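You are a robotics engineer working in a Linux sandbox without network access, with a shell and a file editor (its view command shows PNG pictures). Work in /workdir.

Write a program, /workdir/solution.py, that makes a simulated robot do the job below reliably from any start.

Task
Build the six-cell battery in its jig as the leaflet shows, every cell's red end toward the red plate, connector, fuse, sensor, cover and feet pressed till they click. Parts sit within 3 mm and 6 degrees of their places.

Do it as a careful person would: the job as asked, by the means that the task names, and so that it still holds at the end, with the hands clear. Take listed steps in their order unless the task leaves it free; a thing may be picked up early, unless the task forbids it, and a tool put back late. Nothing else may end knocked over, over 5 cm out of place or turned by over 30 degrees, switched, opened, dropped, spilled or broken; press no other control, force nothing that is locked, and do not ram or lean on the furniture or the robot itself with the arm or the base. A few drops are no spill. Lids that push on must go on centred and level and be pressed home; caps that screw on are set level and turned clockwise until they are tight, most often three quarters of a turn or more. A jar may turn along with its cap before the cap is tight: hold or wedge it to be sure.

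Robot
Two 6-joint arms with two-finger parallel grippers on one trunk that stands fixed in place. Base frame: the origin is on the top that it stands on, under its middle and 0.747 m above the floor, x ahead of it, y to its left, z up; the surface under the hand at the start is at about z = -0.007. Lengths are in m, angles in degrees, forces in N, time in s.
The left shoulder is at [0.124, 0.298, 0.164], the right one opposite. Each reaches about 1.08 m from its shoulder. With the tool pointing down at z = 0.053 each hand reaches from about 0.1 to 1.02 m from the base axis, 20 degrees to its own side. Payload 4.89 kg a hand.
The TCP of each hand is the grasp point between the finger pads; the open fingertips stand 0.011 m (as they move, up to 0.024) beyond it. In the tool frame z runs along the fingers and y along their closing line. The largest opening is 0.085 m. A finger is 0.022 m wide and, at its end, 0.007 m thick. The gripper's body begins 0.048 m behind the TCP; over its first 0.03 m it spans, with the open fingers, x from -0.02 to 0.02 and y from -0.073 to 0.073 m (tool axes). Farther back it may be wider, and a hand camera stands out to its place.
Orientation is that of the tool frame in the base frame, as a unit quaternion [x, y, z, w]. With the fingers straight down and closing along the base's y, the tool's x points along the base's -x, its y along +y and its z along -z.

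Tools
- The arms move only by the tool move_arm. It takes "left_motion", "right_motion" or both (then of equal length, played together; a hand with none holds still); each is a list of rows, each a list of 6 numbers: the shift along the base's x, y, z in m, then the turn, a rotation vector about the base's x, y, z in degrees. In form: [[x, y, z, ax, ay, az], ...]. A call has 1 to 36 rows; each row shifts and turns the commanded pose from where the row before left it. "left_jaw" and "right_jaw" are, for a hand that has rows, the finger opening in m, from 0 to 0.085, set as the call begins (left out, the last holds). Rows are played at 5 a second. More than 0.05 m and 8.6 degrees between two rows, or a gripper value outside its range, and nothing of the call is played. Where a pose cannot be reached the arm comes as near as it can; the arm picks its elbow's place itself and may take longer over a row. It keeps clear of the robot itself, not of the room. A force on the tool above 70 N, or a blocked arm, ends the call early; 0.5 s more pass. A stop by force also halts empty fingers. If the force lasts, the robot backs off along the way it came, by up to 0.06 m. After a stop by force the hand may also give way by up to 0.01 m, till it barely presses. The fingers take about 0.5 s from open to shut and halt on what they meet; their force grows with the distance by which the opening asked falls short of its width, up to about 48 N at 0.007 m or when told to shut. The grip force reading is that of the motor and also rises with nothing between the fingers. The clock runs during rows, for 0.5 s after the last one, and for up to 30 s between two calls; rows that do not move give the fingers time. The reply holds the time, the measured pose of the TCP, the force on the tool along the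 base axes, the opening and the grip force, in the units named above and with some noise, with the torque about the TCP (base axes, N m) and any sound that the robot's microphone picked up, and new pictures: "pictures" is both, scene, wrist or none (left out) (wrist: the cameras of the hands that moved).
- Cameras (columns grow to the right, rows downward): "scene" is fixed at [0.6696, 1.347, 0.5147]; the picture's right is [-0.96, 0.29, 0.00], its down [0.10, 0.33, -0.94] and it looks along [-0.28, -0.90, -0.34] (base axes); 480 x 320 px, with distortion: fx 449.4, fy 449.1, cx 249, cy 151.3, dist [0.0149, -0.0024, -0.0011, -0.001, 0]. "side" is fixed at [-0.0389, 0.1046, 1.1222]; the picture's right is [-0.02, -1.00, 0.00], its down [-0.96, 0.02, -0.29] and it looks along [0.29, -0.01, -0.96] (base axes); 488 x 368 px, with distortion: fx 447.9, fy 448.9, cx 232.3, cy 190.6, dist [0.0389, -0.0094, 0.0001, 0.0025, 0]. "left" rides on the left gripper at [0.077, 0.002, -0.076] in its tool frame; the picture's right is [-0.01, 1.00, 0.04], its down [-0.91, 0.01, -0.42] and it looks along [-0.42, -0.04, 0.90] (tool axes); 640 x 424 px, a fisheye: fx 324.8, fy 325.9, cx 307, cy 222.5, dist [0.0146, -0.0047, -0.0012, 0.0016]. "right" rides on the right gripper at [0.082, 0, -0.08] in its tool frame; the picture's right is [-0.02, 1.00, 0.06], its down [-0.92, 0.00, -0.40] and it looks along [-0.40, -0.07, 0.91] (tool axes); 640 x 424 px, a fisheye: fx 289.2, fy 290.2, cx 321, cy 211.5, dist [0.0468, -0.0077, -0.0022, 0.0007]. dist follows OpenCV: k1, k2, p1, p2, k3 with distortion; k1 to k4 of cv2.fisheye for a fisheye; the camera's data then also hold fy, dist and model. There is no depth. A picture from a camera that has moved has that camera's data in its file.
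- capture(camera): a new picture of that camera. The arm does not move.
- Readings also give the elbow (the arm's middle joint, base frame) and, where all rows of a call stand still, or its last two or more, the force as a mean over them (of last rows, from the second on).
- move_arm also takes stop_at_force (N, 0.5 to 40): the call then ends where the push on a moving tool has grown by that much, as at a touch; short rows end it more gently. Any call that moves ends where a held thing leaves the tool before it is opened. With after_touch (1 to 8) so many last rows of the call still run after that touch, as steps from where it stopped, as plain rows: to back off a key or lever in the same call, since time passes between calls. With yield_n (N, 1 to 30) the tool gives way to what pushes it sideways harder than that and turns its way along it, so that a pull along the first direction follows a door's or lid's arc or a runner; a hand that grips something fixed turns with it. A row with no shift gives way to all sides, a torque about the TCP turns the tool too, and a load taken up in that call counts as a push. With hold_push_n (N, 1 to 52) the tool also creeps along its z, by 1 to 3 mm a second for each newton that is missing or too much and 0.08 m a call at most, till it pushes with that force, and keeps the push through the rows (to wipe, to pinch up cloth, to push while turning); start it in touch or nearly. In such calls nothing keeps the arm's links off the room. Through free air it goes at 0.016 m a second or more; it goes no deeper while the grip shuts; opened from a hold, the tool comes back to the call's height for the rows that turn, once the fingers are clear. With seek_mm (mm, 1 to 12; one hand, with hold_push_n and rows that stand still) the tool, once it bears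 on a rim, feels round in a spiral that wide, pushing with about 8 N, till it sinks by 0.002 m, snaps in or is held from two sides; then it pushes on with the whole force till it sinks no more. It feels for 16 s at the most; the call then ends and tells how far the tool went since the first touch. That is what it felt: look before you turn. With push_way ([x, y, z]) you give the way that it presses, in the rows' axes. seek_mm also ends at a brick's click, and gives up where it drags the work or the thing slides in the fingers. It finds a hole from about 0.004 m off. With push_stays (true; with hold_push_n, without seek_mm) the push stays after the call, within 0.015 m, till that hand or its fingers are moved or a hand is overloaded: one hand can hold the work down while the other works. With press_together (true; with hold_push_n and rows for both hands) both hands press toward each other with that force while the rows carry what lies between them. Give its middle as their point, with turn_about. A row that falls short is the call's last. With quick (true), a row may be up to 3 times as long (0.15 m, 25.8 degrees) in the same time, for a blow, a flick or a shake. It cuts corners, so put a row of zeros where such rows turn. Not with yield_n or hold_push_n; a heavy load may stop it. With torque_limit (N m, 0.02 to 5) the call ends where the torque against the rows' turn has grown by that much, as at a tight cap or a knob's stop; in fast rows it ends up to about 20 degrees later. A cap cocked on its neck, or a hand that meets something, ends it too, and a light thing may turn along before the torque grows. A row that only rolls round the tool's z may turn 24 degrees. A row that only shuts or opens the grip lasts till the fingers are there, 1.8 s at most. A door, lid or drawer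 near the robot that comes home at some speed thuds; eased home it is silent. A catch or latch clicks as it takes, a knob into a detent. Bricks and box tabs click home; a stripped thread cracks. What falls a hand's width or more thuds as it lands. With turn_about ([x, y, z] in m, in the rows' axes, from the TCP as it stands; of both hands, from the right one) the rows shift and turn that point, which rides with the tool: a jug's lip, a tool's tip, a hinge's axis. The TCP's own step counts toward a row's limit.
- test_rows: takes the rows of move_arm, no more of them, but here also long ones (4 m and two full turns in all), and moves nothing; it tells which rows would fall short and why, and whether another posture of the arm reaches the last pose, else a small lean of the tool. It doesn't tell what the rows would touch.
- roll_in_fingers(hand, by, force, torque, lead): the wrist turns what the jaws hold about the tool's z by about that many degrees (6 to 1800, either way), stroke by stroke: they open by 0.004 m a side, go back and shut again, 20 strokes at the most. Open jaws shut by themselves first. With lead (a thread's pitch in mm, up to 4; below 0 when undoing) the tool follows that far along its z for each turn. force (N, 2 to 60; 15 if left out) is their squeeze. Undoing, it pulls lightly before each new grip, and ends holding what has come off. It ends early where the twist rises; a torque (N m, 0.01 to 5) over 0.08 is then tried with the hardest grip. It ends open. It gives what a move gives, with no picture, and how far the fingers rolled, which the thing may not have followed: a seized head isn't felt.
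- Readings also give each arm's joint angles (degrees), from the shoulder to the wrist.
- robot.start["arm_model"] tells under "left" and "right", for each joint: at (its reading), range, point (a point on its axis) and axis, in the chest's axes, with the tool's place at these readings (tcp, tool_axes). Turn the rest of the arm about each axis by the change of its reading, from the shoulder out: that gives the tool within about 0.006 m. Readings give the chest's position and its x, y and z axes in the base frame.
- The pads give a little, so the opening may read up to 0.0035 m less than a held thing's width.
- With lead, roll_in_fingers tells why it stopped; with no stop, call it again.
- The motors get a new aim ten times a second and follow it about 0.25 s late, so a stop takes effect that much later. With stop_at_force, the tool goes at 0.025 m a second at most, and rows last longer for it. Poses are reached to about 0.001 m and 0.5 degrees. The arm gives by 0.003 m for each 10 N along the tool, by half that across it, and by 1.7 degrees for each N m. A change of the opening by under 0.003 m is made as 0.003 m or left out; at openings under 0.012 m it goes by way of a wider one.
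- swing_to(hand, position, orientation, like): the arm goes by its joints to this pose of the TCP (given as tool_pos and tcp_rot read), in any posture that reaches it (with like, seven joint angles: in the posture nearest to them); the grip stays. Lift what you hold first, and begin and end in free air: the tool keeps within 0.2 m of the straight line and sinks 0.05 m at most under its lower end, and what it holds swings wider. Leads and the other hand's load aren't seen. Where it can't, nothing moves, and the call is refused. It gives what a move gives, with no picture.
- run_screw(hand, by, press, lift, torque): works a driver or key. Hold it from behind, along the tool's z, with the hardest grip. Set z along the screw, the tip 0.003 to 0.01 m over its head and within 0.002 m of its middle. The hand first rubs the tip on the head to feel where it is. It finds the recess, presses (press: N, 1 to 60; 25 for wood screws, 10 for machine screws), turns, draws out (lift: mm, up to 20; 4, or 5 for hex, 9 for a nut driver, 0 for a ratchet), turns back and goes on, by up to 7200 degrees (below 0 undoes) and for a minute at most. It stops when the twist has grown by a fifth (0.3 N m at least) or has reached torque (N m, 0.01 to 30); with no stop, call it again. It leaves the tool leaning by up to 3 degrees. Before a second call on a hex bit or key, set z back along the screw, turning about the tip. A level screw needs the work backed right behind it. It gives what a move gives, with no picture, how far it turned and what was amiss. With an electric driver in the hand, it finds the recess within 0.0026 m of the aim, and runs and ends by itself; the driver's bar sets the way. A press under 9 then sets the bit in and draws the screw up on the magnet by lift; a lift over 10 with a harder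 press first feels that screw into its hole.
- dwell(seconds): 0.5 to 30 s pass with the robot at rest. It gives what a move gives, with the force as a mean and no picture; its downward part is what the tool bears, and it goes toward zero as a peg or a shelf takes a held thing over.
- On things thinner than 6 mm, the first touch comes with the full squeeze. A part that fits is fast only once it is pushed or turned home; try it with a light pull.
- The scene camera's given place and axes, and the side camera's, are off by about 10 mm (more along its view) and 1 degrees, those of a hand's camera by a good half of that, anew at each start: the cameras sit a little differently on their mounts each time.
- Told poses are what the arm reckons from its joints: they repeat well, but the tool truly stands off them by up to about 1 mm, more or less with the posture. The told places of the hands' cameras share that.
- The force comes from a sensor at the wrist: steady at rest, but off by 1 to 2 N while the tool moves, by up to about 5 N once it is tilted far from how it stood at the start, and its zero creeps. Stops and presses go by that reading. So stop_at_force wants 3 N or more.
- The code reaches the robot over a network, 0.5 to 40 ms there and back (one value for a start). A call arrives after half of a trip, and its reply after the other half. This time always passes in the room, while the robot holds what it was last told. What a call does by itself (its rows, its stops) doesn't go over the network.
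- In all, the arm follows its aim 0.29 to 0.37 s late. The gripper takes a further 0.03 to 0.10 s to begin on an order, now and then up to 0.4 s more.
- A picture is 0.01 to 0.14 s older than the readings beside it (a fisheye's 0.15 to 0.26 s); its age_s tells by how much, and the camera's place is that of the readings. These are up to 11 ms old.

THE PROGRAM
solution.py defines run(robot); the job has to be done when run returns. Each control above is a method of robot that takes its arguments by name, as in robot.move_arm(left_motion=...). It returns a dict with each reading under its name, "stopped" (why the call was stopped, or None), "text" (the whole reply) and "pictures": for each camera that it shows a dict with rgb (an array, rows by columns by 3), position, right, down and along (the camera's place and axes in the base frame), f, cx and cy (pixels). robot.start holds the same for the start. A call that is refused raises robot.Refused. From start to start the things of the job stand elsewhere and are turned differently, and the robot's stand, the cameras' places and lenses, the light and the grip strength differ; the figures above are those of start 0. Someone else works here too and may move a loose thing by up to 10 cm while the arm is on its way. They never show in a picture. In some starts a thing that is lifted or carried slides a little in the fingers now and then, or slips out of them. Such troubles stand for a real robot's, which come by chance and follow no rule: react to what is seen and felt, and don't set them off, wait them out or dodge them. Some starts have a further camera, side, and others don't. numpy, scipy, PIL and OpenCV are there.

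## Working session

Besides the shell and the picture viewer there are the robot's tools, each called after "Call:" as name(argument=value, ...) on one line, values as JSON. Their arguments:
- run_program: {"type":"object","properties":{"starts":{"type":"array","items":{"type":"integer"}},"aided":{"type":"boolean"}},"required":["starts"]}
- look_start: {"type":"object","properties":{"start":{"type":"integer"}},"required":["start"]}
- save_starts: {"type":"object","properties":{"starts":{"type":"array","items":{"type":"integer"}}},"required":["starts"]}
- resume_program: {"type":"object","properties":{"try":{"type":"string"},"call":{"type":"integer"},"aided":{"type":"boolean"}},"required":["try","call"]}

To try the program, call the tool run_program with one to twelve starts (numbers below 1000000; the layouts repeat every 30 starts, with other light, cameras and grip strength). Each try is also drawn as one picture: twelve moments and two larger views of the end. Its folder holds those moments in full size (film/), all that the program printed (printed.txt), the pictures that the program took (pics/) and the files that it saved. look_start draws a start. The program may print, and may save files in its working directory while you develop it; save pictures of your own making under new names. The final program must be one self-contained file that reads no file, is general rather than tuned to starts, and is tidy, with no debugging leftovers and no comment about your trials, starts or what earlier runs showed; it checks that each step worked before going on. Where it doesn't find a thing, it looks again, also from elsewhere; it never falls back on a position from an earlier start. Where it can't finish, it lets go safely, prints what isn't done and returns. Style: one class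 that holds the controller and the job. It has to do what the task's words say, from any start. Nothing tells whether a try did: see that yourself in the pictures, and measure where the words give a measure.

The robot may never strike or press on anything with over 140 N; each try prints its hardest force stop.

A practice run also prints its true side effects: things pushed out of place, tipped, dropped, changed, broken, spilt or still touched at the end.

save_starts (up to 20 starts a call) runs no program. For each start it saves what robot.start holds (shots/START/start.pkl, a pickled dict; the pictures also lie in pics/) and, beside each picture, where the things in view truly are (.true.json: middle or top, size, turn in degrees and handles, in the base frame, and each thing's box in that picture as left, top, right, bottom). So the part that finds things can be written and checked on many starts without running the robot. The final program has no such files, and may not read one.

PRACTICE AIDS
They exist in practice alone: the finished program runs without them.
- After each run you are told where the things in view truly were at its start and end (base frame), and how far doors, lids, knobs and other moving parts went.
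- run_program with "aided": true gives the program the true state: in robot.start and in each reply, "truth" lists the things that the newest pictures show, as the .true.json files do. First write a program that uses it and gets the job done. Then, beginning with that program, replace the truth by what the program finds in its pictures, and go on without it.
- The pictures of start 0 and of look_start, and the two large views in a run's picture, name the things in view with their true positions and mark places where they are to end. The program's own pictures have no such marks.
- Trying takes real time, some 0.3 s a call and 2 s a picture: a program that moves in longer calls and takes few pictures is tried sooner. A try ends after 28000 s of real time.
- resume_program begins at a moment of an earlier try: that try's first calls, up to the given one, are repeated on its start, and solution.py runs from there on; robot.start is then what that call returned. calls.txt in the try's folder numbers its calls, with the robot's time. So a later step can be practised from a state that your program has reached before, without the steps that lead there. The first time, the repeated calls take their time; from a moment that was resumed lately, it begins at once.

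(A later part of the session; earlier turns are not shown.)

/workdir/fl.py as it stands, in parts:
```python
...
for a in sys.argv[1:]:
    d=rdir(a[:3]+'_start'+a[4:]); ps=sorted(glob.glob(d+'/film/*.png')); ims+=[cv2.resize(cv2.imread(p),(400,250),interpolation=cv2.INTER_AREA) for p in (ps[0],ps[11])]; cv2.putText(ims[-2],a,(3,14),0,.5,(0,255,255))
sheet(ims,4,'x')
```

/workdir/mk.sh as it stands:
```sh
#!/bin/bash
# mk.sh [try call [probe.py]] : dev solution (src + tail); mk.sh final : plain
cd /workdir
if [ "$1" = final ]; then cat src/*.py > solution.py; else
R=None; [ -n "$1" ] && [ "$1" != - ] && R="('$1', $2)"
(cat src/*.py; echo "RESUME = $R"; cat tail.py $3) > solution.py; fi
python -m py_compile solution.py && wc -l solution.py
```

Call:
run_program(starts=[88,90,91,92,93,94,95])

```text
start 88: the program ran to its end; ended at 1299 s after 1068 calls; force stops 0; side effects: none; picture: runs/028_start88/film.png
truly, at the start (base frame, m): battery shell middle [0.266, 0.373, 0.009], turned 103.0 degrees; minus plate middle [0.2, -0.075, 0.002], turned -10.0 degrees; link plate middle [0.212, 0.332, 0.008], turned -41.0 degrees; link plate middle [0.076, 0.159, 0.002], turned 107.0 degrees; plus plate middle [0.211, 0.274, 0.008], turned 54.0 degrees; battery cell middle [0.283, -0.284, 0.008], turned -84.0 degrees; battery cell middle [0.207, -0.339, 0.002], turned -72.0 degrees; battery cell middle [0.128, -0.047, 0.002], turned -88.0 degrees; battery cell middle [0.415, -0.48, 0.008], turned -131.0 degrees; battery cell middle [0.474, -0.078, 0.002], turned -91.0 degrees; battery cell middle [0.68, -0.296, 0.002], turned -23.0 degrees; protection board middle [0.466, -0.155, 0.002], turned 23.0 degrees; battery connector middle [0.415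, -0.555, -0.003], turned 144.0 degrees; thermal fuse middle [0.363, -0.355, 0.003], turned -91.0 degrees; heat sensor middle [0.586, -0.465, -0.003], turned -128.0 degrees; battery cover middle [0.365, 0.299, 0.005], turned -77.0 degrees
truly, at the end (base frame, m): battery shell middle [0.313, -0.047, 0.013], turned -79.0 degrees; minus plate middle [0.287, 0.055, 0.015], turned -79.0 degrees; link plate middle [0.315, -0.083, 0.015], turned -79.0 degrees; link plate middle [0.301, -0.014, 0.015], turned 101.0 degrees; plus plate middle [0.329, -0.153, 0.015], turned 101.0 degrees; battery cell middle [0.284, 0.019, 0.015], turned -79.0 degrees; battery cell middle [0.304, 0.023, 0.015], turned -79.0 degrees; battery cell middle [0.318, -0.047, 0.015], turned -79.0 degrees; battery cell middle [0.297, -0.05, 0.015], turned -79.0 degrees; battery cell middle [0.333, -0.116, 0.015], turned -79.0 degrees; battery cell middle [0.311, -0.121, 0.015], turned -79.0 degrees; protection board middle [0.326, 0.0, 0.015], turned -79.0 degrees; battery connector middle [0.338, -0.061, 0.017], turned -79.0 degrees; thermal fuse middle [0.344, -0.09, 0.015], turned -79.0 degrees; battery cover middle [0.313, -0.047, 0.021], turned -79.0 degrees; rubber foot middle [0.316, 0.047, 0.029], turned 4.0 degrees
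The battery is built.

start 90: the program ran to its end; ended at 1292 s after 1054 calls; force stops 0; side effects: none; picture: runs/028_start90/film.png
truly, at the start (base frame, m): battery shell middle [0.549, 0.39, 0.006], turned 153.0 degrees; minus plate middle [0.433, 0.182, 0.001], turned -5.0 degrees; link plate middle [0.336, 0.498, 0.007], turned -177.0 degrees; link plate middle [0.22, 0.351, 0.001], turned -22.0 degrees; plus plate middle [0.408, 0.55, 0.007], turned -7.0 degrees; battery cell middle [0.186, 0.032, 0.001], turned 56.0 degrees; battery cell middle [0.106, -0.259, 0.001], turned 149.0 degrees; battery cell middle [0.503, -0.368, 0.001], turned 53.0 degrees; battery cell middle [0.328, -0.097, 0.007], turned 44.0 degrees; battery cell middle [0.259, -0.329, 0.007], turned 75.0 degrees; battery cell middle [0.47, -0.072, 0.006], turned 82.0 degrees; protection board middle [0.12, -0.106, 0.001], turned 149.0 degrees; battery connector middle [0.187, 0.151, -0.004], turned -98.0 degrees; thermal fuse middle [0.495, 0.06, -0.004], turned -139.0 degrees; heat sensor middle [0.168, -0.042, -0.004], turned 91.0 degrees; battery cover middle [0.386, 0.404, 0.005], turned 75.0 degrees
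truly, at the end (base frame, m): battery shell middle [0.33, 0.11, 0.011], turned -92.0 degrees; minus plate middle [0.329, 0.21, 0.013], turned 87.0 degrees; link plate middle [0.323, 0.077, 0.013], turned 88.0 degrees; plus plate middle [0.321, 0.009, 0.013], turned 88.0 degrees; battery cell middle [0.338, 0.176, 0.013], turned -92.0 degrees; battery cell middle [0.317, 0.177, 0.014], turned -92.0 degrees; battery cell middle [0.312, 0.043, 0.013], turned -92.0 degrees; battery cell middle [0.335, 0.109, 0.014], turned -92.0 degrees; battery cell middle [0.314, 0.11, 0.013], turned -93.0 degrees; battery cell middle [0.333, 0.042, 0.013], turned -92.0 degrees; protection board middle [0.352, 0.15, 0.013], turned -92.0 degrees; battery connector middle [0.35, 0.092, 0.015], turned -93.0 degrees; thermal fuse middle [0.348, 0.064, 0.014], turned -93.0 degrees; heat sensor middle [0.347, 0.043, 0.013], turned -93.0 degrees; battery cover middle [0.33, 0.11, 0.019], turned -92.0 degrees; rubber foot middle [0.347, 0.021, 0.026], turned -53.0 degrees
The battery is built.

start 91: the program ran to its end; ended at 1240 s after 1012 calls; force stops 1, the hardest at 70 N; side effects: none; picture: runs/028_start91/film.png
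truly, at the start (base frame, m): battery shell middle [0.267, 0.282, 0.015], turned -92.0 degrees; minus plate middle [0.389, 0.116, 0.008], turned 2.0 degrees; link plate middle [0.231, -0.414, 0.015], turned 163.0 degrees; plus plate middle [0.14, 0.304, 0.014], turned -126.0 degrees; battery cell middle [0.491, -0.314, 0.009], turned -140.0 degrees; battery cell middle [0.238, -0.347, 0.015], turned 5.0 degrees; battery cell middle [0.513, -0.411, 0.009], turned -76.0 degrees; battery cell middle [0.179, -0.214, 0.015], turned -111.0 degrees; battery cell middle [0.224, -0.478, 0.015], turned 136.0 degrees; battery cell middle [0.369, 0.008, 0.009], turned -95.0 degrees; protection board middle [0.426, -0.538, 0.009], turned 102.0 degrees; battery connector middle [0.129, 0.031, 0.004], turned 150.0 degrees; thermal fuse middle [0.276, -0.201, 0.01], turned 159.0 degrees; heat sensor middle [0.282, -0.246, 0.01], turned 37.0 degrees; battery cover middle [0.38, 0.331, 0.012], turned -69.0 degrees; rubber foot middle [0.191, 0.365, 0.014], turned -43.0 degrees
truly, at the end (base frame, m): battery shell middle [0.242, -0.016, 0.02], turned -87.0 degrees; link plate middle [0.239, -0.053, 0.022], turned -87.0 degrees; plus plate middle [0.242, -0.127, 0.022], turned -87.0 degrees; battery cell middle [0.226, -0.017, 0.022], turned -87.0 degrees; battery cell middle [0.248, -0.016, 0.022], turned -87.0 degrees; battery cell middle [0.23, -0.091, 0.022], turned -87.0 degrees; battery cell middle [0.244, 0.057, 0.022], turned -87.0 degrees; battery cell middle [0.252, -0.09, 0.022], turned -87.0 degrees; protection board middle [0.263, 0.03, 0.022], turned 93.0 degrees; battery connector middle [0.266, -0.034, 0.024], turned -87.0 degrees; battery cover middle [0.242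, -0.016, 0.029], turned -87.0 degrees; rubber foot middle [0.26, 0.081, 0.037], turned -27.0 degrees; rubber foot middle [0.27, -0.112, 0.037], turned -54.0 degrees; leaflet middle [0.532, -0.04, 0.129], turned -88.0 degrees
The battery is built.

start 92: the program ran to its end; ended at 1333 s after 1099 calls; force stops 0; side effects: none; picture: runs/028_start92/film.png
truly, at the start (base frame, m): battery shell middle [0.432, 0.364, 0.009], turned 52.0 degrees; minus plate middle [0.184, 0.235, 0.002], turned 50.0 degrees; link plate middle [0.34, 0.394, 0.008], turned -145.0 degrees; link plate middle [0.222, 0.158, 0.002], turned 167.0 degrees; plus plate middle [0.249, 0.42, 0.002], turned -36.0 degrees; battery cell middle [0.21, -0.053, 0.002], turned 78.0 degrees; battery cell middle [0.278, -0.09, 0.002], turned -162.0 degrees; battery cell middle [0.435, 0.112, 0.002], turned 135.0 degrees; battery cell middle [0.468, -0.428, 0.002], turned -143.0 degrees; battery cell middle [0.257, -0.369, 0.008], turned -68.0 degrees; battery cell middle [0.385, -0.467, 0.002], turned -115.0 degrees; protection board middle [0.438, -0.028, 0.002], turned 106.0 degrees; battery connector middle [0.297, -0.178, 0.003], turned -2.0 degrees; thermal fuse middle [0.11, -0.108, -0.003], turned -49.0 degrees; heat sensor middle [0.207, -0.456, -0.003], turned -102.0 degrees; battery cover middle [0.318, 0.542, 0.003], turned 170.0 degrees
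truly, at the end (base frame, m): battery shell middle [0.328, 0.061, 0.012], turned -100.0 degrees; minus plate middle [0.341, 0.163, 0.014], turned 80.0 degrees; link plate middle [0.318, 0.028, 0.014], turned 80.0 degrees; link plate middle [0.329, 0.096, 0.014], turned 80.0 degrees; plus plate middle [0.306, -0.039, 0.014], turned -100.0 degrees; battery cell middle [0.324, 0.132, 0.015], turned -100.0 degrees; battery cell middle [0.322, -0.008, 0.015], turned -100.0 degrees; battery cell middle [0.301, -0.003, 0.015], turned -100.0 degrees; battery cell middle [0.313, 0.064, 0.015], turned -100.0 degrees; battery cell middle [0.345, 0.128, 0.015], turned -100.0 degrees; battery cell middle [0.334, 0.06, 0.015], turned -100.0 degrees; protection board middle [0.356, 0.099, 0.015], turned 80.0 degrees; battery connector middle [0.346, 0.04, 0.016], turned -100.0 degrees; thermal fuse middle [0.341, 0.012, 0.015], turned -100.0 degrees; heat sensor middle [0.337, -0.009, 0.015], turned -100.0 degrees; battery cover middle [0.328, 0.061, 0.021], turned -100.0 degrees
fuse: there is no free way for the left arm
sensor: there is no free way for the left arm
The battery is built.

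start 93: the program ran to its end; ended at 1420 s after 1154 calls; force stops 0; side effects: none; picture: runs/028_start93/film.png
truly, at the start (base frame, m): battery shell middle [0.401, 0.31, 0.011], turned 72.0 degrees; minus plate middle [0.439, 0.03, 0.004], turned -114.0 degrees; link plate middle [0.293, 0.316, 0.01], turned 75.0 degrees; link plate middle [0.306, 0.161, 0.01], turned 89.0 degrees; plus plate middle [0.219, 0.374, 0.004], turned -66.0 degrees; battery cell middle [0.171, 0.05, 0.004], turned -131.0 degrees; battery cell middle [0.234, -0.163, 0.004], turned -176.0 degrees; battery cell middle [0.373, -0.071, 0.004], turned -60.0 degrees; battery cell middle [0.48, -0.4, 0.004], turned 169.0 degrees; battery cell middle [0.353, -0.546, 0.004], turned -15.0 degrees; battery cell middle [0.086, -0.175, 0.004], turned 97.0 degrees; protection board middle [0.295, -0.386, 0.01], turned -29.0 degrees; battery connector middle [0.349, -0.189, 0.0], turned 65.0 degrees; thermal fuse middle [0.079, -0.009, 0.0], turned 120.0 degrees; heat sensor middle [0.361, -0.302, 0.004], turned -103.0 degrees; battery cover middle [0.483, 0.186, 0.006], turned -112.0 degrees
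truly, at the end (base frame, m): battery shell middle [0.267, -0.019, 0.014], turned -104.0 degrees; minus plate middle [0.285, 0.079, 0.016], turned 76.0 degrees; link plate middle [0.27, 0.015, 0.016], turned -104.0 degrees; link plate middle [0.254, -0.05, 0.016], turned 77.0 degrees; plus plate middle [0.238, -0.114, 0.016], turned -104.0 degrees; battery cell middle [0.236, -0.08, 0.016], turned -103.0 degrees; battery cell middle [0.272, -0.02, 0.016], turned -104.0 degrees; battery cell middle [0.252, -0.016, 0.016], turned -104.0 degrees; battery cell middle [0.268, 0.049, 0.016], turned -104.0 degrees; battery cell middle [0.256, -0.085, 0.017], turned -104.0 degrees; battery cell middle [0.287, 0.045, 0.017], turned -104.0 degrees; protection board middle [0.296, 0.016, 0.016], turned -104.0 degrees; battery connector middle [0.282, -0.04, 0.018], turned -104.0 degrees; thermal fuse middle [0.276, -0.067, 0.016], turned 76.0 degrees; heat sensor middle [0.271, -0.087, 0.016], turned -104.0 degrees; battery cover middle [0.267, -0.019, 0.022], turned -103.0 degrees
shell: a finger landed on something beside the shell
fuse: the right arm stopped short: stopped in row 7 (right hand): the held thing left the tool; the commanded pose is now the measured one
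fuse: the left arm stopped short: stopped in row 10 (left hand): the held thing left the tool; the commanded pose is now the measured one
The battery is built.

start 94: the program ran to its end; ended at 1603 s after 1280 calls; force stops 0; side effects: none; picture: runs/028_start94/film.png
truly, at the start (base frame, m): battery shell middle [0.483, 0.231, 0.014], turned 71.0 degrees; minus plate middle [0.44, -0.064, 0.007], turned -168.0 degrees; link plate middle [0.125, 0.143, 0.007], turned -149.0 degrees; link plate middle [0.282, 0.023, 0.013], turned -53.0 degrees; plus plate middle [0.124, 0.184, 0.007], turned -88.0 degrees; battery cell middle [0.257, -0.155, 0.008], turned 107.0 degrees; battery cell middle [0.148, -0.37, 0.008], turned 117.0 degrees; battery cell middle [0.442, -0.139, 0.008], turned -170.0 degrees; battery cell middle [0.442, -0.23, 0.008], turned -106.0 degrees; battery cell middle [0.404, -0.425, 0.014], turned 92.0 degrees; battery cell middle [0.271, -0.426, 0.014], turned -141.0 degrees; protection board middle [0.412, -0.592, 0.008], turned 102.0 degrees; battery connector middle [0.18, -0.076, 0.002], turned -2.0 degrees; thermal fuse middle [0.385, -0.538, 0.008], turned 146.0 degrees; heat sensor middle [0.393, -0.587, 0.008], turned 1.0 degrees; battery cover middle [0.371, 0.173, 0.01], turned 76.0 degrees
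truly, at the end (base frame, m): battery shell middle [0.342, -0.154, 0.019], turned -88.0 degrees; minus plate middle [0.333, -0.041, 0.021], turned -88.0 degrees; link plate middle [0.335, -0.117, 0.021], turned -88.0 degrees; link plate middle [0.338, -0.192, 0.021], turned -88.0 degrees; plus plate middle [0.34, -0.269, 0.021], turned 91.0 degrees; battery cell middle [0.346, -0.079, 0.021], turned -88.0 degrees; battery cell middle [0.322, -0.08, 0.021], turned -88.0 degrees; battery cell middle [0.348, -0.155, 0.021], turned -88.0 degrees; battery cell middle [0.351, -0.231, 0.021], turned -88.0 degrees; battery cell middle [0.327, -0.231, 0.021], turned -88.0 degrees; protection board middle [0.364, -0.107, 0.021], turned -88.0 degrees; battery connector middle [0.366, -0.173, 0.023], turned -88.0 degrees; thermal fuse middle [0.367, -0.205, 0.021], turned -88.0 degrees; heat sensor middle [0.368, -0.228, 0.021], turned 92.0 degrees; battery cover middle [0.342, -0.154, 0.028], turned -88.0 degrees; rubber foot middle [0.369, -0.253, 0.036], turned -117.0 degrees
board: the board didn't go into its seat
cell: the right arm can't go that way
cell: the cell has moved
cell: the left arm can't go that way
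cell: the left arm can't go that way
cell: the left arm can't go that way
The battery is built.

start 95: the program ran to its end; ended at 1445 s after 1148 calls; force stops 0; side effects: none; picture: runs/028_start95/film.png
truly, at the start (base frame, m): battery shell middle [0.397, 0.311, 0.011], turned 79.0 degrees; minus plate middle [0.643, 0.278, 0.004], turned -163.0 degrees; link plate middle [0.221, 0.338, 0.004], turned -71.0 degrees; link plate middle [0.45, 0.109, 0.004], turned -67.0 degrees; plus plate middle [0.35, 0.435, 0.01], turned -27.0 degrees; battery cell middle [0.151, -0.038, 0.005], turned 166.0 degrees; battery cell middle [0.109, -0.101, 0.005], turned -74.0 degrees; battery cell middle [0.192, 0.067, 0.005], turned -64.0 degrees; battery cell middle [0.518, -0.294, 0.005], turned -77.0 degrees; battery cell middle [0.37, -0.482, 0.005], turned 17.0 degrees; battery cell middle [0.215, -0.285, 0.011], turned 111.0 degrees; protection board middle [0.355, -0.352, 0.011], turned -15.0 degrees; battery connector middle [0.404, -0.162, 0.006], turned -27.0 degrees; thermal fuse middle [0.28, -0.226, 0.006], turned -61.0 degrees; heat sensor middle [0.515, -0.39, 0.0], turned -137.0 degrees; battery cover middle [0.558, 0.378, 0.006], turned 85.0 degrees
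truly, at the end (base frame, m): battery shell middle [0.343, 0.058, 0.015], turned -99.0 degrees; minus plate middle [0.355, 0.165, 0.017], turned -99.0 degrees; link plate middle [0.344, 0.094, 0.017], turned -99.0 degrees; link plate middle [0.333, 0.024, 0.017], turned 81.0 degrees; plus plate middle [0.321, -0.046, 0.017], turned -99.0 degrees; battery cell middle [0.339, 0.131, 0.018], turned -99.0 degrees; battery cell middle [0.338, -0.012, 0.018], turned -99.0 degrees; battery cell middle [0.317, -0.009, 0.018], turned -99.0 degrees; battery cell middle [0.328, 0.062, 0.018], turned -99.0 degrees; battery cell middle [0.348, 0.058, 0.018], turned -99.0 degrees; battery cell middle [0.36, 0.128, 0.018], turned -99.0 degrees; protection board middle [0.372, 0.098, 0.018], turned -99.0 degrees; battery connector middle [0.362, 0.037, 0.019], turned -99.0 degrees; thermal fuse middle [0.357, 0.008, 0.019], turned -99.0 degrees; heat sensor middle [0.354, -0.014, 0.018], turned -99.0 degrees; battery cover middle [0.343, 0.058, 0.024], turned -99.0 degrees
connector: the left arm stopped short: stopped in row 8 (left hand): the held thing left the tool; the commanded pose is now the measured one
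foot: the left arm can't go that way
foot: the left arm can't go that way
foot: there is no free way for the left arm
The battery is built.
```

```bash
cd /workdir; cp solution.py old/final_028.py; ls runs/028_start91 runs/028_start91/film; ls runs/028_start91/pics | wc -l; ls runs/028_start91/pics | tail -4; head -c 600 runs/028_start91/calls.txt; grep -n -i "limit\|force on the tool passed" runs/028_start91/calls.txt | head; grep -c -i snap runs/028*/calls.txt
```

```text
runs/028_start91:
calls.txt
film
film.png
pics
printed.txt
solution.py

runs/028_start91/film:
00_0s.png
01_35s.png
02_66s.png
03_110s.png
04_223s.png
05_319s.png
06_406s.png
07_562s.png
08_769s.png
09_999s.png
10_1111s.png
11_1240s.png
274
986_left.json
986_left.png
992_right.json
992_right.png
1 0.1 s test_rows
2 1.1 s move_arm
3 1.1 s test_rows
4 2.3 s move_arm
5 2.3 s test_rows
6 2.4 s test_rows
7 7.0 s move_arm
8 7.0 s test_rows
9 7.0 s test_rows
10 8.9 s move_arm
11 8.9 s test_rows
12 8.9 s test_rows
13 10.7 s move_arm
14 10.8 s test_rows
15 10.8 s test_rows
16 12.6 s move_arm
17 12.7 s test_rows
18 12.7 s test_rows
19 14.5 s move_arm
20 14.6 s test_rows
21 14.6 s test_rows
22 18.0 s move_arm
23 18.0 s test_rows
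24 18.0 s test_rows
25 21.6 s move_arm
26 21.7 s test_rows
27 21.7 s test_rows
28 23.5 s move_arm
29 23.5 s test_rows
30 23.5 s test_rows
31 25.4 s move_arm
32 25.4 s teruns/028_start88/calls.txt:0
runs/028_start90/calls.txt:0
runs/028_start91/calls.txt:0
runs/028_start92/calls.txt:0
runs/028_start93/calls.txt:0
runs/028_start94/calls.txt:0
runs/028_start95/calls.txt:0
```

View /workdir/runs/028_start91/film.png

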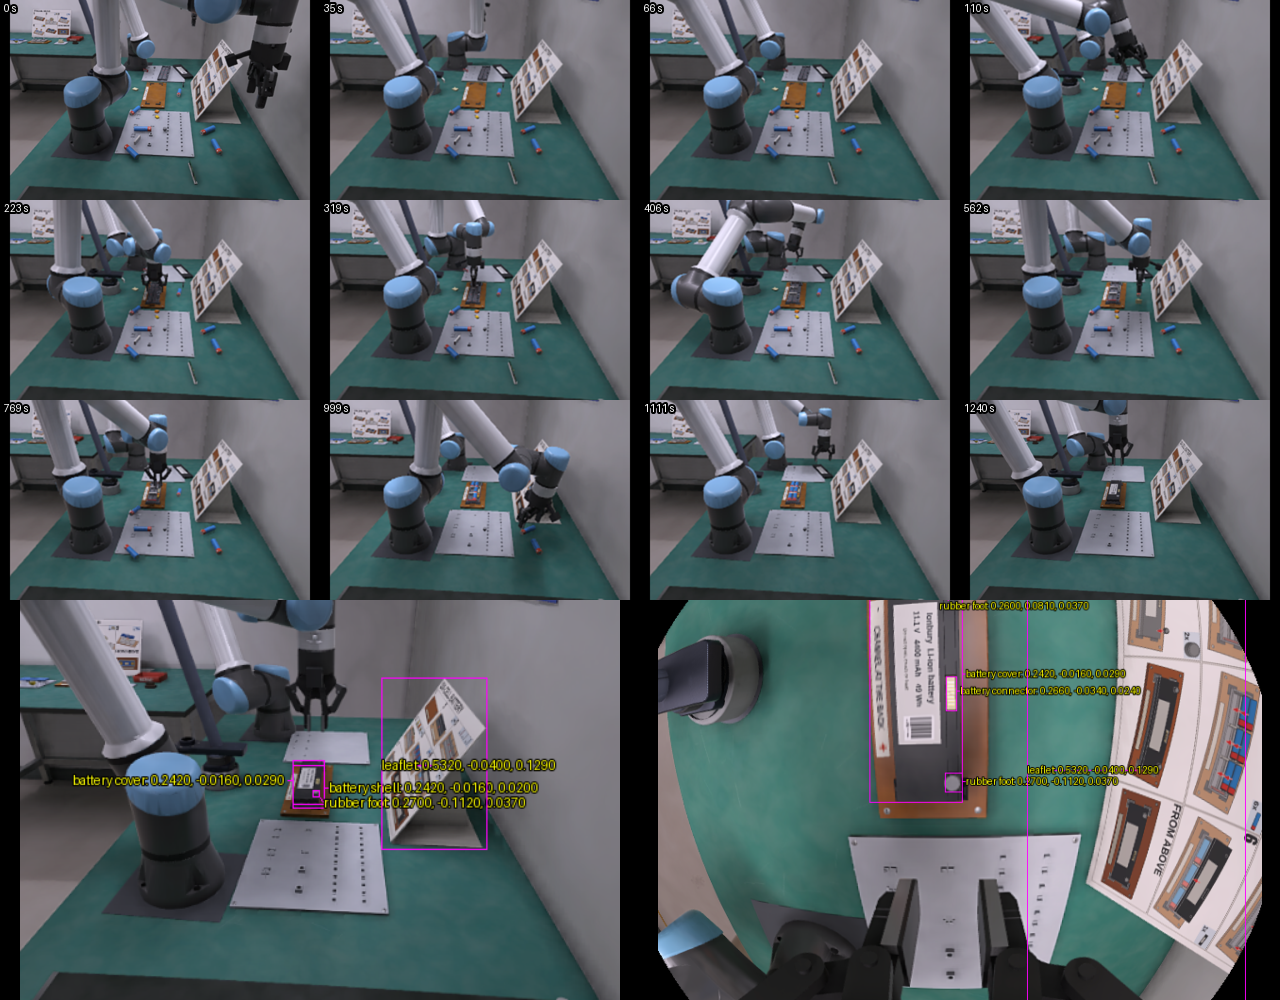

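```bash
cd /workdir; cat src/c_parts.py
```

```text
# ---------------------------------------------------------------- the kit, at its nominal size

JIG_HALF, TRAY_HALF = np.array([139.62, 54.59]), np.array([139.7, 129.7])
JIG_HEIGHT, TRAY_HEIGHT = 0.010, 0.006
JIG_LABEL = (-75.36, 75.36), (-51.54, -38.2)
LEAFLET_LEAN = turn(EX, 60.7)
BAYS, ROWS, CHANNEL = (-71.3, 0, 71.3), (-16.3, 5.3), 21.6
STEPS = (("shell",), ("minus plate", "link plate", "plus plate"), ("board", "connector", "fuse", "sensor"),
         ("cell",), ("cover",), ("foot",))
LOOK_ALIKES = ("minus plate", "link plate", "board", "connector", "foot")

# hue, its latitude, and the ranges of saturation and of brightness on a face that looks up
COLOURS = {"blue": (205, 14, 0.35, 1, 0.35, 3), "red": (0, 12, 0.4, 1, 0.35, 3), "orange": (26, 9, 0.35, 1, 0.5, 3),
           "yellow": (54, 12, 0.45, 1, 0.45, 3), "cream": (55, 22, 0.13, 0.34, 0.65, 3), "green": (128, 28, 0.14, 1, 0.2, 0.85),
           "white": (0, 180, 0, 0.15, 0.68, 3), "paper": (0, 180, 0, 0.15, 0.72, 3), "grey": (0, 180, 0, 0.11, 0.4, 0.9),
           "metal": (0, 180, 0, 0.25, 0.25, 1.15), "slate": (0, 180, 0, 0.15, 0.1, 0.62), "black": (0, 180, 0, 0.25, 0, 0.48)}
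SIDE_LIGHT, DARK_RIM = 0.55, -0.11


def jig_model(scale=1.0):
    """The jig, from the middle of its top face; x runs to the plus end, y to the back."""
    solids = [("orange", block(*JIG_HALF, (-9, 0)))]
    for mirror in CORNERS[1::2]:
        solids += [("black", block((113.28, 119.26), (13.58, 35.54), (0, 3.8)) * mirror),
                   ("black", block((97.3, 113.28), (29.56, 35.54), (0, 3.8)) * mirror)]
    return build_model(solids, [outline(*JIG_LABEL, 0.1)], scale=scale, piece=7)


def tray_model(hand):
    """The tray on that hand's side with its empty nests, from the middle of its top face."""
    if hand == "left":
        nests = [block(6.5, 3.5, (0, 3)) + (x, y, 0) for x in (-90, -30, 30, 90) for y in (-67.5, -108)]
    else:
        nests = [block(2.9, 3, (0, 5)) + (41.8 * k + x, y, 0) for k in np.arange(-2.5, 3) for x in (-9, 9) for y in (41, 91)]
        nests += [block(6, 6, (0, 8)) + (x, -20, 0) for x in (40, 95)]
        nests += [block(3.3, 7.3, (0, 3)) + (x, -20, 0) for x in (-100.2, -20)]
        nests += [block(3.3, 7.3, (0, 3)) + (x, -85, 0) for x in (-99.2, -71, -23.1, -7, 38.9, 51.1)]
    return build_model([("white", block(*TRAY_HALF, (-6, 0)))] + [("grey", nest) for nest in nests], piece=7)


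def leaflet_model():
    """The leaflet on its stand, from the middle of its front edge on the table."""
    sheet = block(204, (0, 290), (-2, 0)) @ LEAFLET_LEAN.T + (0, 0, 2)
    return build_model([("white", sheet), ("grey", block(204, (2, 186), (0, 3)))], piece=12)


def leaflet_boxes(stand):
    """Boxes, as (pose, half sizes), that hold the leaflet and the strut behind it; the stand's pose carries its scale."""
    size = np.linalg.norm(stand[:3, 0])
    sheet, strut = pose(axes=LEAFLET_LEAN) @ pose((0, 0.145, -0.04)), pose((0, 0.14, 0.085))
    return [(scaled(stand @ frame, 1 / size), size * np.array(half) + 0.01)
            for frame, half in ((sheet, (0.206, 0.147, 0.038)), (strut, (0.206, 0.046, 0.085)))]


def surroundings(jig):
    """Boxes that hold the wall behind the bench and the conveyor on its right."""
    return [(jig @ pose((0, 0.94, 0)), np.array([2, 0.5, 2])), (jig @ pose((1.29, 0.2, 0)), np.array([0.5, 0.55, 2]))]


def rough_boxes(jig):
    """Boxes that hold the surroundings and the leaflet, wherever behind the jig it stands."""
    return [(jig @ pose((0, 0.385, 0)), np.array([0.36, 0.2, 0.31]))] + surroundings(jig)


def shell_solids():
    walls = [block(112.4, 28.95, (0, 2)), block(110, (15.13, 17.18), (1, 10.9))]
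    for side in (1, -1):
        post = np.vstack([block((102.9, 109.1), (17.5, 25.7), (1, 16.4)), block((104.7, 107.3), (19.3, 23.9), (16.4, 19))])
        walls += [block(112.4, (26.04, 28.95), (0, 10.9)) * [1, side, 1], post * [side, 1, 1],
                  block((109.45, 112.4), 28.95, (0, 10.9)) * [side, 1, 1]]
    walls += [block((bay - 32.9, bay + 32.9), (-6.62, -4.41), (1, 9.6)) for bay in BAYS]
    walls += [block(xs, (16, 27), (1, 10.1))
              for xs in ((-87.6, -84.3), (-3.15, 3.45), (32.6, 39.6), (56.45, 63.65), (76.4, 79.9))]
    return [("slate", wall) for wall in walls]


def part_kinds(scale):
    """What is known of each kind of part, in a frame at its middle with z up as it is fitted.

    rests: attitudes in which it lies; twins: turns that leave it the same; flips: turns that leave
    its outline the same; sign: the printed patch, and bare ones beside it, that tell those apart;
    rim: a plate's rim and its metal inlay, whose contrast tells the black plate from the white ones;
    grips: (axes with y as the closing line, width, half length and span in z of the gripped face, liking);
    axis: what a round part rolls about; seats: (x, y, height of its bottom, heading) in the shell; crown: where it is pressed;
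    catch: the height over its seat from which a part that clicks has to be pushed.
    """
    level, half_turn = np.eye(3), turn(EZ, 180)
    lying, on_end, lengthwise = turn(EX, 90), turn(EY, 90), turn(EZ, -90)
    kinds = {}

    def add(name, solids, grips, seats, rests=(level,), twins=(level,), flips=(level,),
            sign=None, rim=None, axis=None, catch=0, crown=None, **drawing):
        rise = max(corners[:, 2].max() for _, corners in solids) / 2
        size = scale * MM
        kinds[name] = Record(
            name=name, colour=solids[0][0], model=build_model(solids, scale=scale, origin=rise * EZ, **drawing),
            rests=rests, twins=twins, flips=flips, sign=sign, rim=rim, axis=axis, catch=catch * size,
            crown=(rise * EZ if crown is None else crown - rise * EZ) * size,
            grasps=grasp_set([(axes, width * size, length * size, np.array(span) * size, liking)
                              for axes, width, length, span, liking in grips]),
            seats=[pose(np.array([x, y, z + rise - 9.5]) * size, turn(EZ, way)) for x, y, z, way in seats])

    def printed(normal, across, tint, *patches):
        return Record(normal=normal, across=across, tint=tint, patches=[patch * scale * MM for patch in patches])

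    def band(low, high):
        return lattice((-3.5, 3.5), 3.95, (low, high), 0.6)

    arm = np.array([(1.2, -1.2, 2.3), (3.8, -1.2, 2.3), (3.8, 1.2, 2.3), (1.2, 1.2, 2.3)])
    add("shell", shell_solids(), [(level, 58, 60, (-9.5, 1.5), 0)], [(0, 0, 0, 0)], flips=(level, half_turn), crown=(0, CHANNEL, 10.9), piece=6,
        marks=[arm @ turn(EZ, way) + (bay + 20, y, 0) for way in (0, 90, 180, 270) for bay in BAYS for y in (-15.63, 6.36)])
    rim = printed(EY, 0 * EZ, np.full(3, 1 / 3), np.vstack([lattice((-18.5, 18.5), 2.5, z, 1) for z in (7.4, -5)]),
                  np.vstack([lattice((-15, 15), 2.5, z, 1) for z in (4, -1.5)]))
    for name, colour, places in (("minus", "black", (-106.9,)), ("link", "white", (-35.65, 35.65)), ("plus", "red", (106.9,))):
        add(name + " plate", [(colour, block(20.05, 2.5, (0, 17), 2)), ("metal", block(17.2, 2.55, (4.5, 14.8)))],
            [(level, 5, 20, (-6.5, 8.5), 0), (lengthwise, 40.1, 2.5, (-6.5, 8.5), -0.3), (lying, 17, 19, (-1.9, 1.9), -0.5)],
            [(x, -5.5, 2.5, 90) for x in places],
            rests=(level, lying), twins=(level, half_turn), flips=(level, turn(EY, 180)), rim=None if name == "plus" else rim, piece=3)
    faces = lying, half_turn @ lying
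    chips = block((8, 18), (8.4, 15.1), (0, 2.18)), block((-32.06, -26.15), (9.2, 14), (0, 2.18))
    pads = [outline((x - 1.37, x + 1.37), (13.83, 17.8), 0.86) for x in (-14.83, -9.83, -4.83, 23.29, 28.29, 33.29)]
    add("board", [("metal", block(40.15, 3.95, (0, 5.42), 1.6)), ("metal", block(38.96, 0.81, (17.9, 18)))]
        + [("black", chip @ face.T) for chip in chips for face in faces] + [("green", block(38.96, 0.81, (5.41, 17.95)))],
        [(level, 3, 39, (-4, 9), 0), (lengthwise, 80.2, 3.95, (-8, -5), -0.6)], [(-43.7, CHANNEL, 2.5, 0)],
        rests=(level, turn(EX, 100)), twins=(level, half_turn), marks=pads, faces=faces)
    grasps = kinds["board"].grasps
    bumps = np.array([placed(inverse(grasps.frames), (np.vstack(chips) @ face.T - 9 * EZ) * scale * MM) for face in faces])
    pinched = (np.abs(bumps[..., 0]) < PAD_WIDTH / 2 + 0.0015) & (bumps[..., 2] < tip_reach(0) + 0.0015)
    grasps.merits -= pinched.any(-1).all(0) & (grasps.widths < 0.01)  # chips under both pads would twist the board
    pins = np.vstack([lattice(x, (-1.8, 1.8), 10.5, 0.6) for x in range(-9, 10, 3)])
    for name, colour, half, height, x, flips, sign in (
            ("connector", "cream", 14.05, 21, 18, (0, 180), printed(EZ, EX, (0, 0, -12), pins, pins + 1.5 * EX)),
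            ("fuse", "orange", 8, 17.5, 48, (0, 90, 180, 270), printed(EY, EZ, (-3, 0, 3), band(3.8, 5.8), band(-1, 1) * [0.4, 1, 1])),
            ("sensor", "yellow", 6, 17.5, 70, (0, 180), printed(EY, EZ, (-6, -6, 0), band(4.4, 5.6), band(1.9, 2.4), band(7.6, 7.8)))):
        span = 1.6 - height / 2, height / 2
        add(name, [(colour, block(half, 3.95, (0, height), 1.6))],
            [(level, 7.9, half, span, 0), (lengthwise, 2 * half, 3.95, span, -0.3), (lying, height, half - 1, (-3.1, 3.1), -0.4)],
            [(x, CHANNEL, 2.5, 0)],
            rests=(level, lying, on_end), twins=(level, half_turn), flips=[turn(EY, flip) for flip in flips],
            sign=sign, catch=6.7, piece=2.5)
    add("cell", [("blue", drum([(-32, 9.13), (18.3, 9.13)], 0) + 9.13 * EZ), ("red", drum([(18.3, 9.13), (32, 9.13)], 0) + 9.13 * EZ)],
        [(lengthwise, 65, 6, (-2.1, 7.9), 0), (level, 18.2, 32, (-3.1, -0.9), -0.3)], [(x, y, 2.7, 0) for y in ROWS[::-1] for x in BAYS],
        twins=[turn(EX, roll) for roll in range(-45, 46, 15)], axis=EX, piece=4.5)
    hole = np.roll(drum([(12.3, 3.2), (12.3, 3.2)], sides=8), 1, axis=0)[:9]
    add("cover", [("slate", block(112.35, 28.9, (0, 12.25)))], [(level, 58, 60, (-6.1, 6.1), 0)], [(0, 0, 11.2, 0)],
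        flips=(level, half_turn), catch=4.8, piece=6, prints=[("paper", outline((-60.18, 60.18), (-24.22, 12.07), 12.3))],
        marks=[outline((3, 33), (17.3, 25.9), 12.3)] + [hole + (x, CHANNEL, 0) for x in (-93, 93)])
    add("foot", [("grey", drum([(7.3, 7), (15.3, 6.9)], sides=16)), ("slate", drum([(0, 2.2), (2, 3), (7.3, 3)], sides=12))],
        [(turn(EZ, way), 13.6, 4, (-0.35, 7.35), 0) for way in range(0, 180, 45)] + [(lying, 15.3, 2.5, (-2.5, 2.5), -0.8)],
        [(x, CHANNEL, 16.4, 0) for x in (-93, 93)],
        rests=(level, turn(EY, 90), turn(EY, 57), turn(EY, 180)), twins=[turn(EZ, way) for way in range(0, 360, 45)], axis=EZ, catch=4.8, piece=3)
    return kinds
```

```bash
cd /workdir && cat > fin.py <<'E'
"""fin.py RUN : per start: first and last scene frame, last picture with the open battery, end view"""
import sys,glob,cv2,json,numpy as np,os
rows=[]
for d in sorted(glob.glob('runs/%s_*'%sys.argv[1]),key=lambda d:int(d.split('start')[1])):
    if len(sys.argv)>2 and d.split('start')[1] not in sys.argv[2:]: continue
    if not os.path.exists(d+'/film.png'): continue
    F=sorted(glob.glob(d+'/film/*.png')); a,b=(cv2.resize(cv2.imread(f),(300,200),interpolation=cv2.INTER_AREA) for f in (F[0],F[-1]))
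    P=sorted(glob.glob(d+'/pics/*_left.png')+glob.glob(d+'/pics/*_right.png'),key=lambda f:int(os.path.basename(f).split('_')[0]))[-60:]
    def blob(f,lo,hi,s):
        im=cv2.imread(f); h=cv2.cvtColor(im,cv2.COLOR_BGR2HSV); m=((h[...,0]>lo)&(h[...,0]<hi)&(h[...,1]>s)&(h[...,2]>50)).astype(np.uint8); return im,m
    def score(f,cells):
        im,o=blob(f,6,20,110); n,lab,st,c=cv2.connectedComponentsWithStats(cv2.dilate(o,np.ones((15,15))))
        if n<2: return 0,im[:20,:30]
        x,y,w,h,ar=st[1+st[1:,4].argmax()]; bl=blob(f,97,112,110)[1][y:y+h,x:x+w].sum()/max(o[y:y+h,x:x+w].sum(),1)
        whole=x>40 and y>2 and x+w<600 and y+h<420
        crop=im[max(y-5,0):y+h+5,max(x-5,0):x+w+5]
        return (min(bl,.5) if cells else (bl<.01)*(1+P.index(f))**3)*ar**.5*(1 if whole else .3),crop
    def fit(c):
        if c.shape[0]>c.shape[1]: c=np.rot90(c)
        k=min(400/c.shape[1],200/c.shape[0]); c=cv2.resize(c,None,fx=k,fy=k,interpolation=cv2.INTER_CUBIC); o=np.zeros((200,400,3),np.uint8); o[:c.shape[0],:c.shape[1]]=c[:200,:400]; return o
    c=fit(max((score(f,1) for f in P),key=lambda x:x[0])[1])
    e=cv2.resize(cv2.imread(d+'/film.png')[600:,640:],(320,200),interpolation=cv2.INTER_AREA)
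    r=np.hstack([a,b,c,e]); cv2.putText(r,d.split('start')[1],(4,22),0,.8,(0,255,255),2); rows.append(r)
cv2.imwrite('v/fin.png',np.vstack(rows))
E
python fin.py 028
```

```text
(no output)
```

View /workdir/v/fin.png

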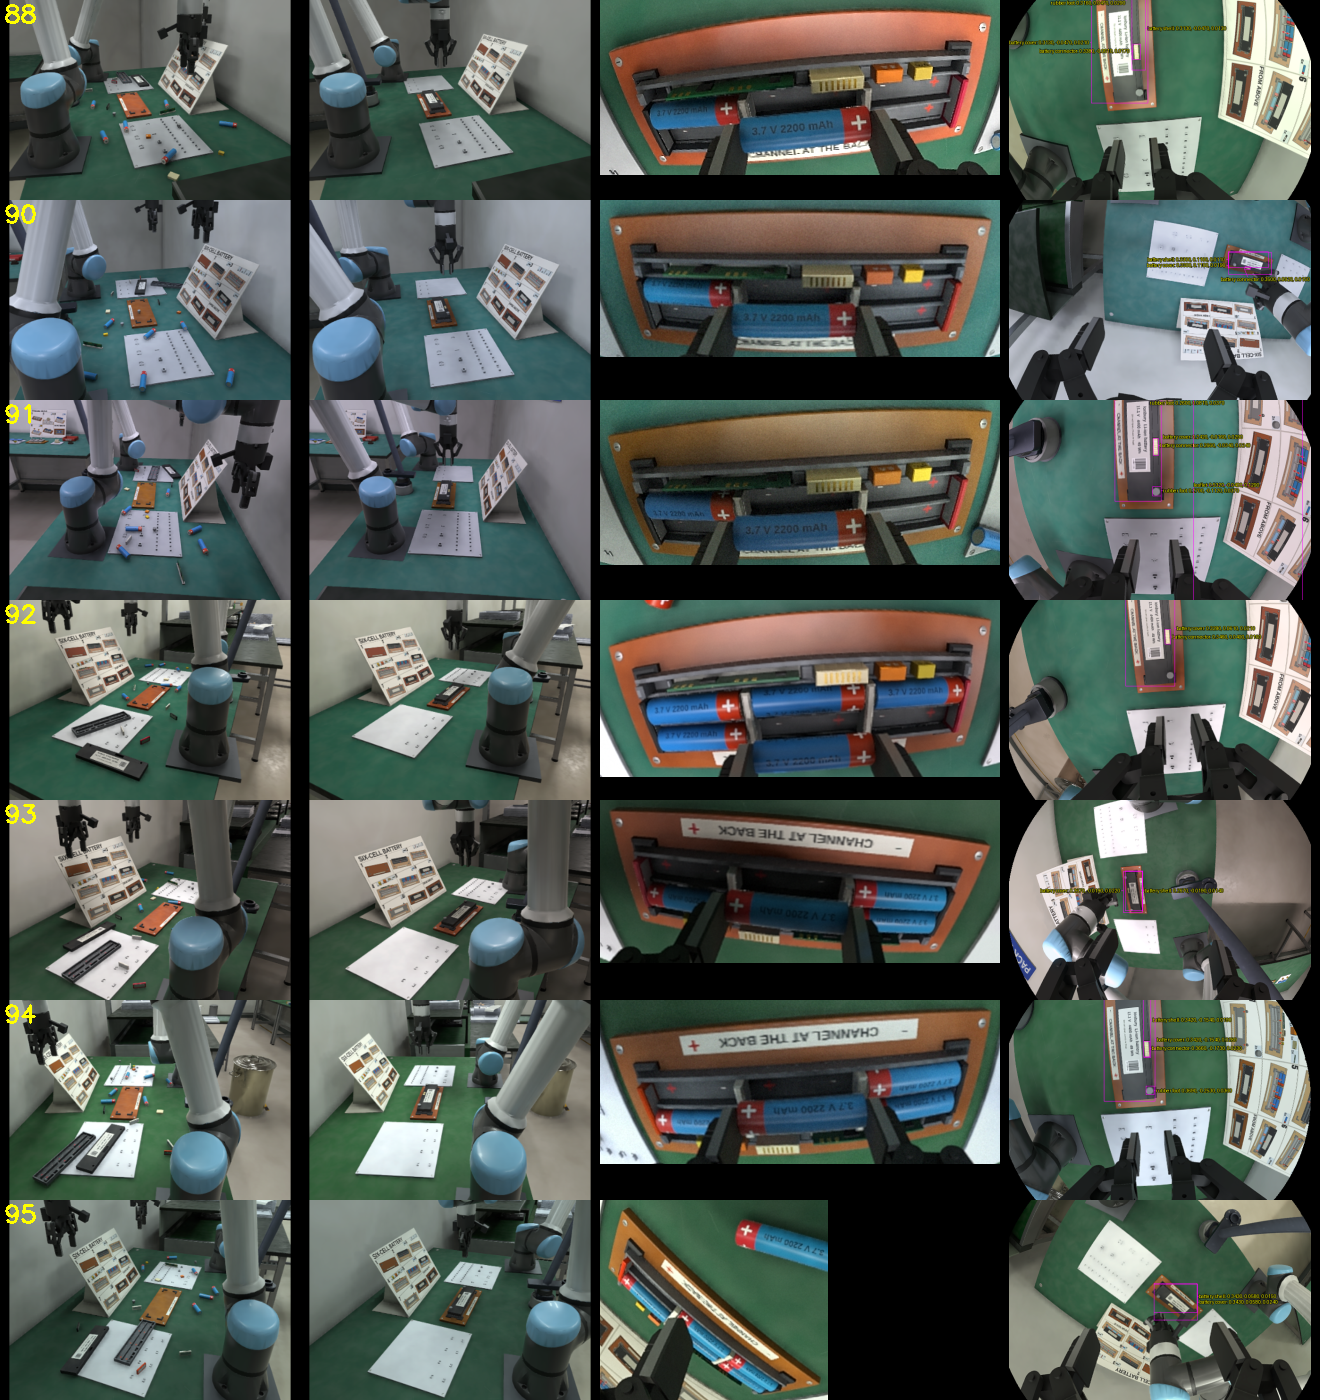

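```bash
cd /workdir && ./mk.sh
```

```text
2227 solution.py
```

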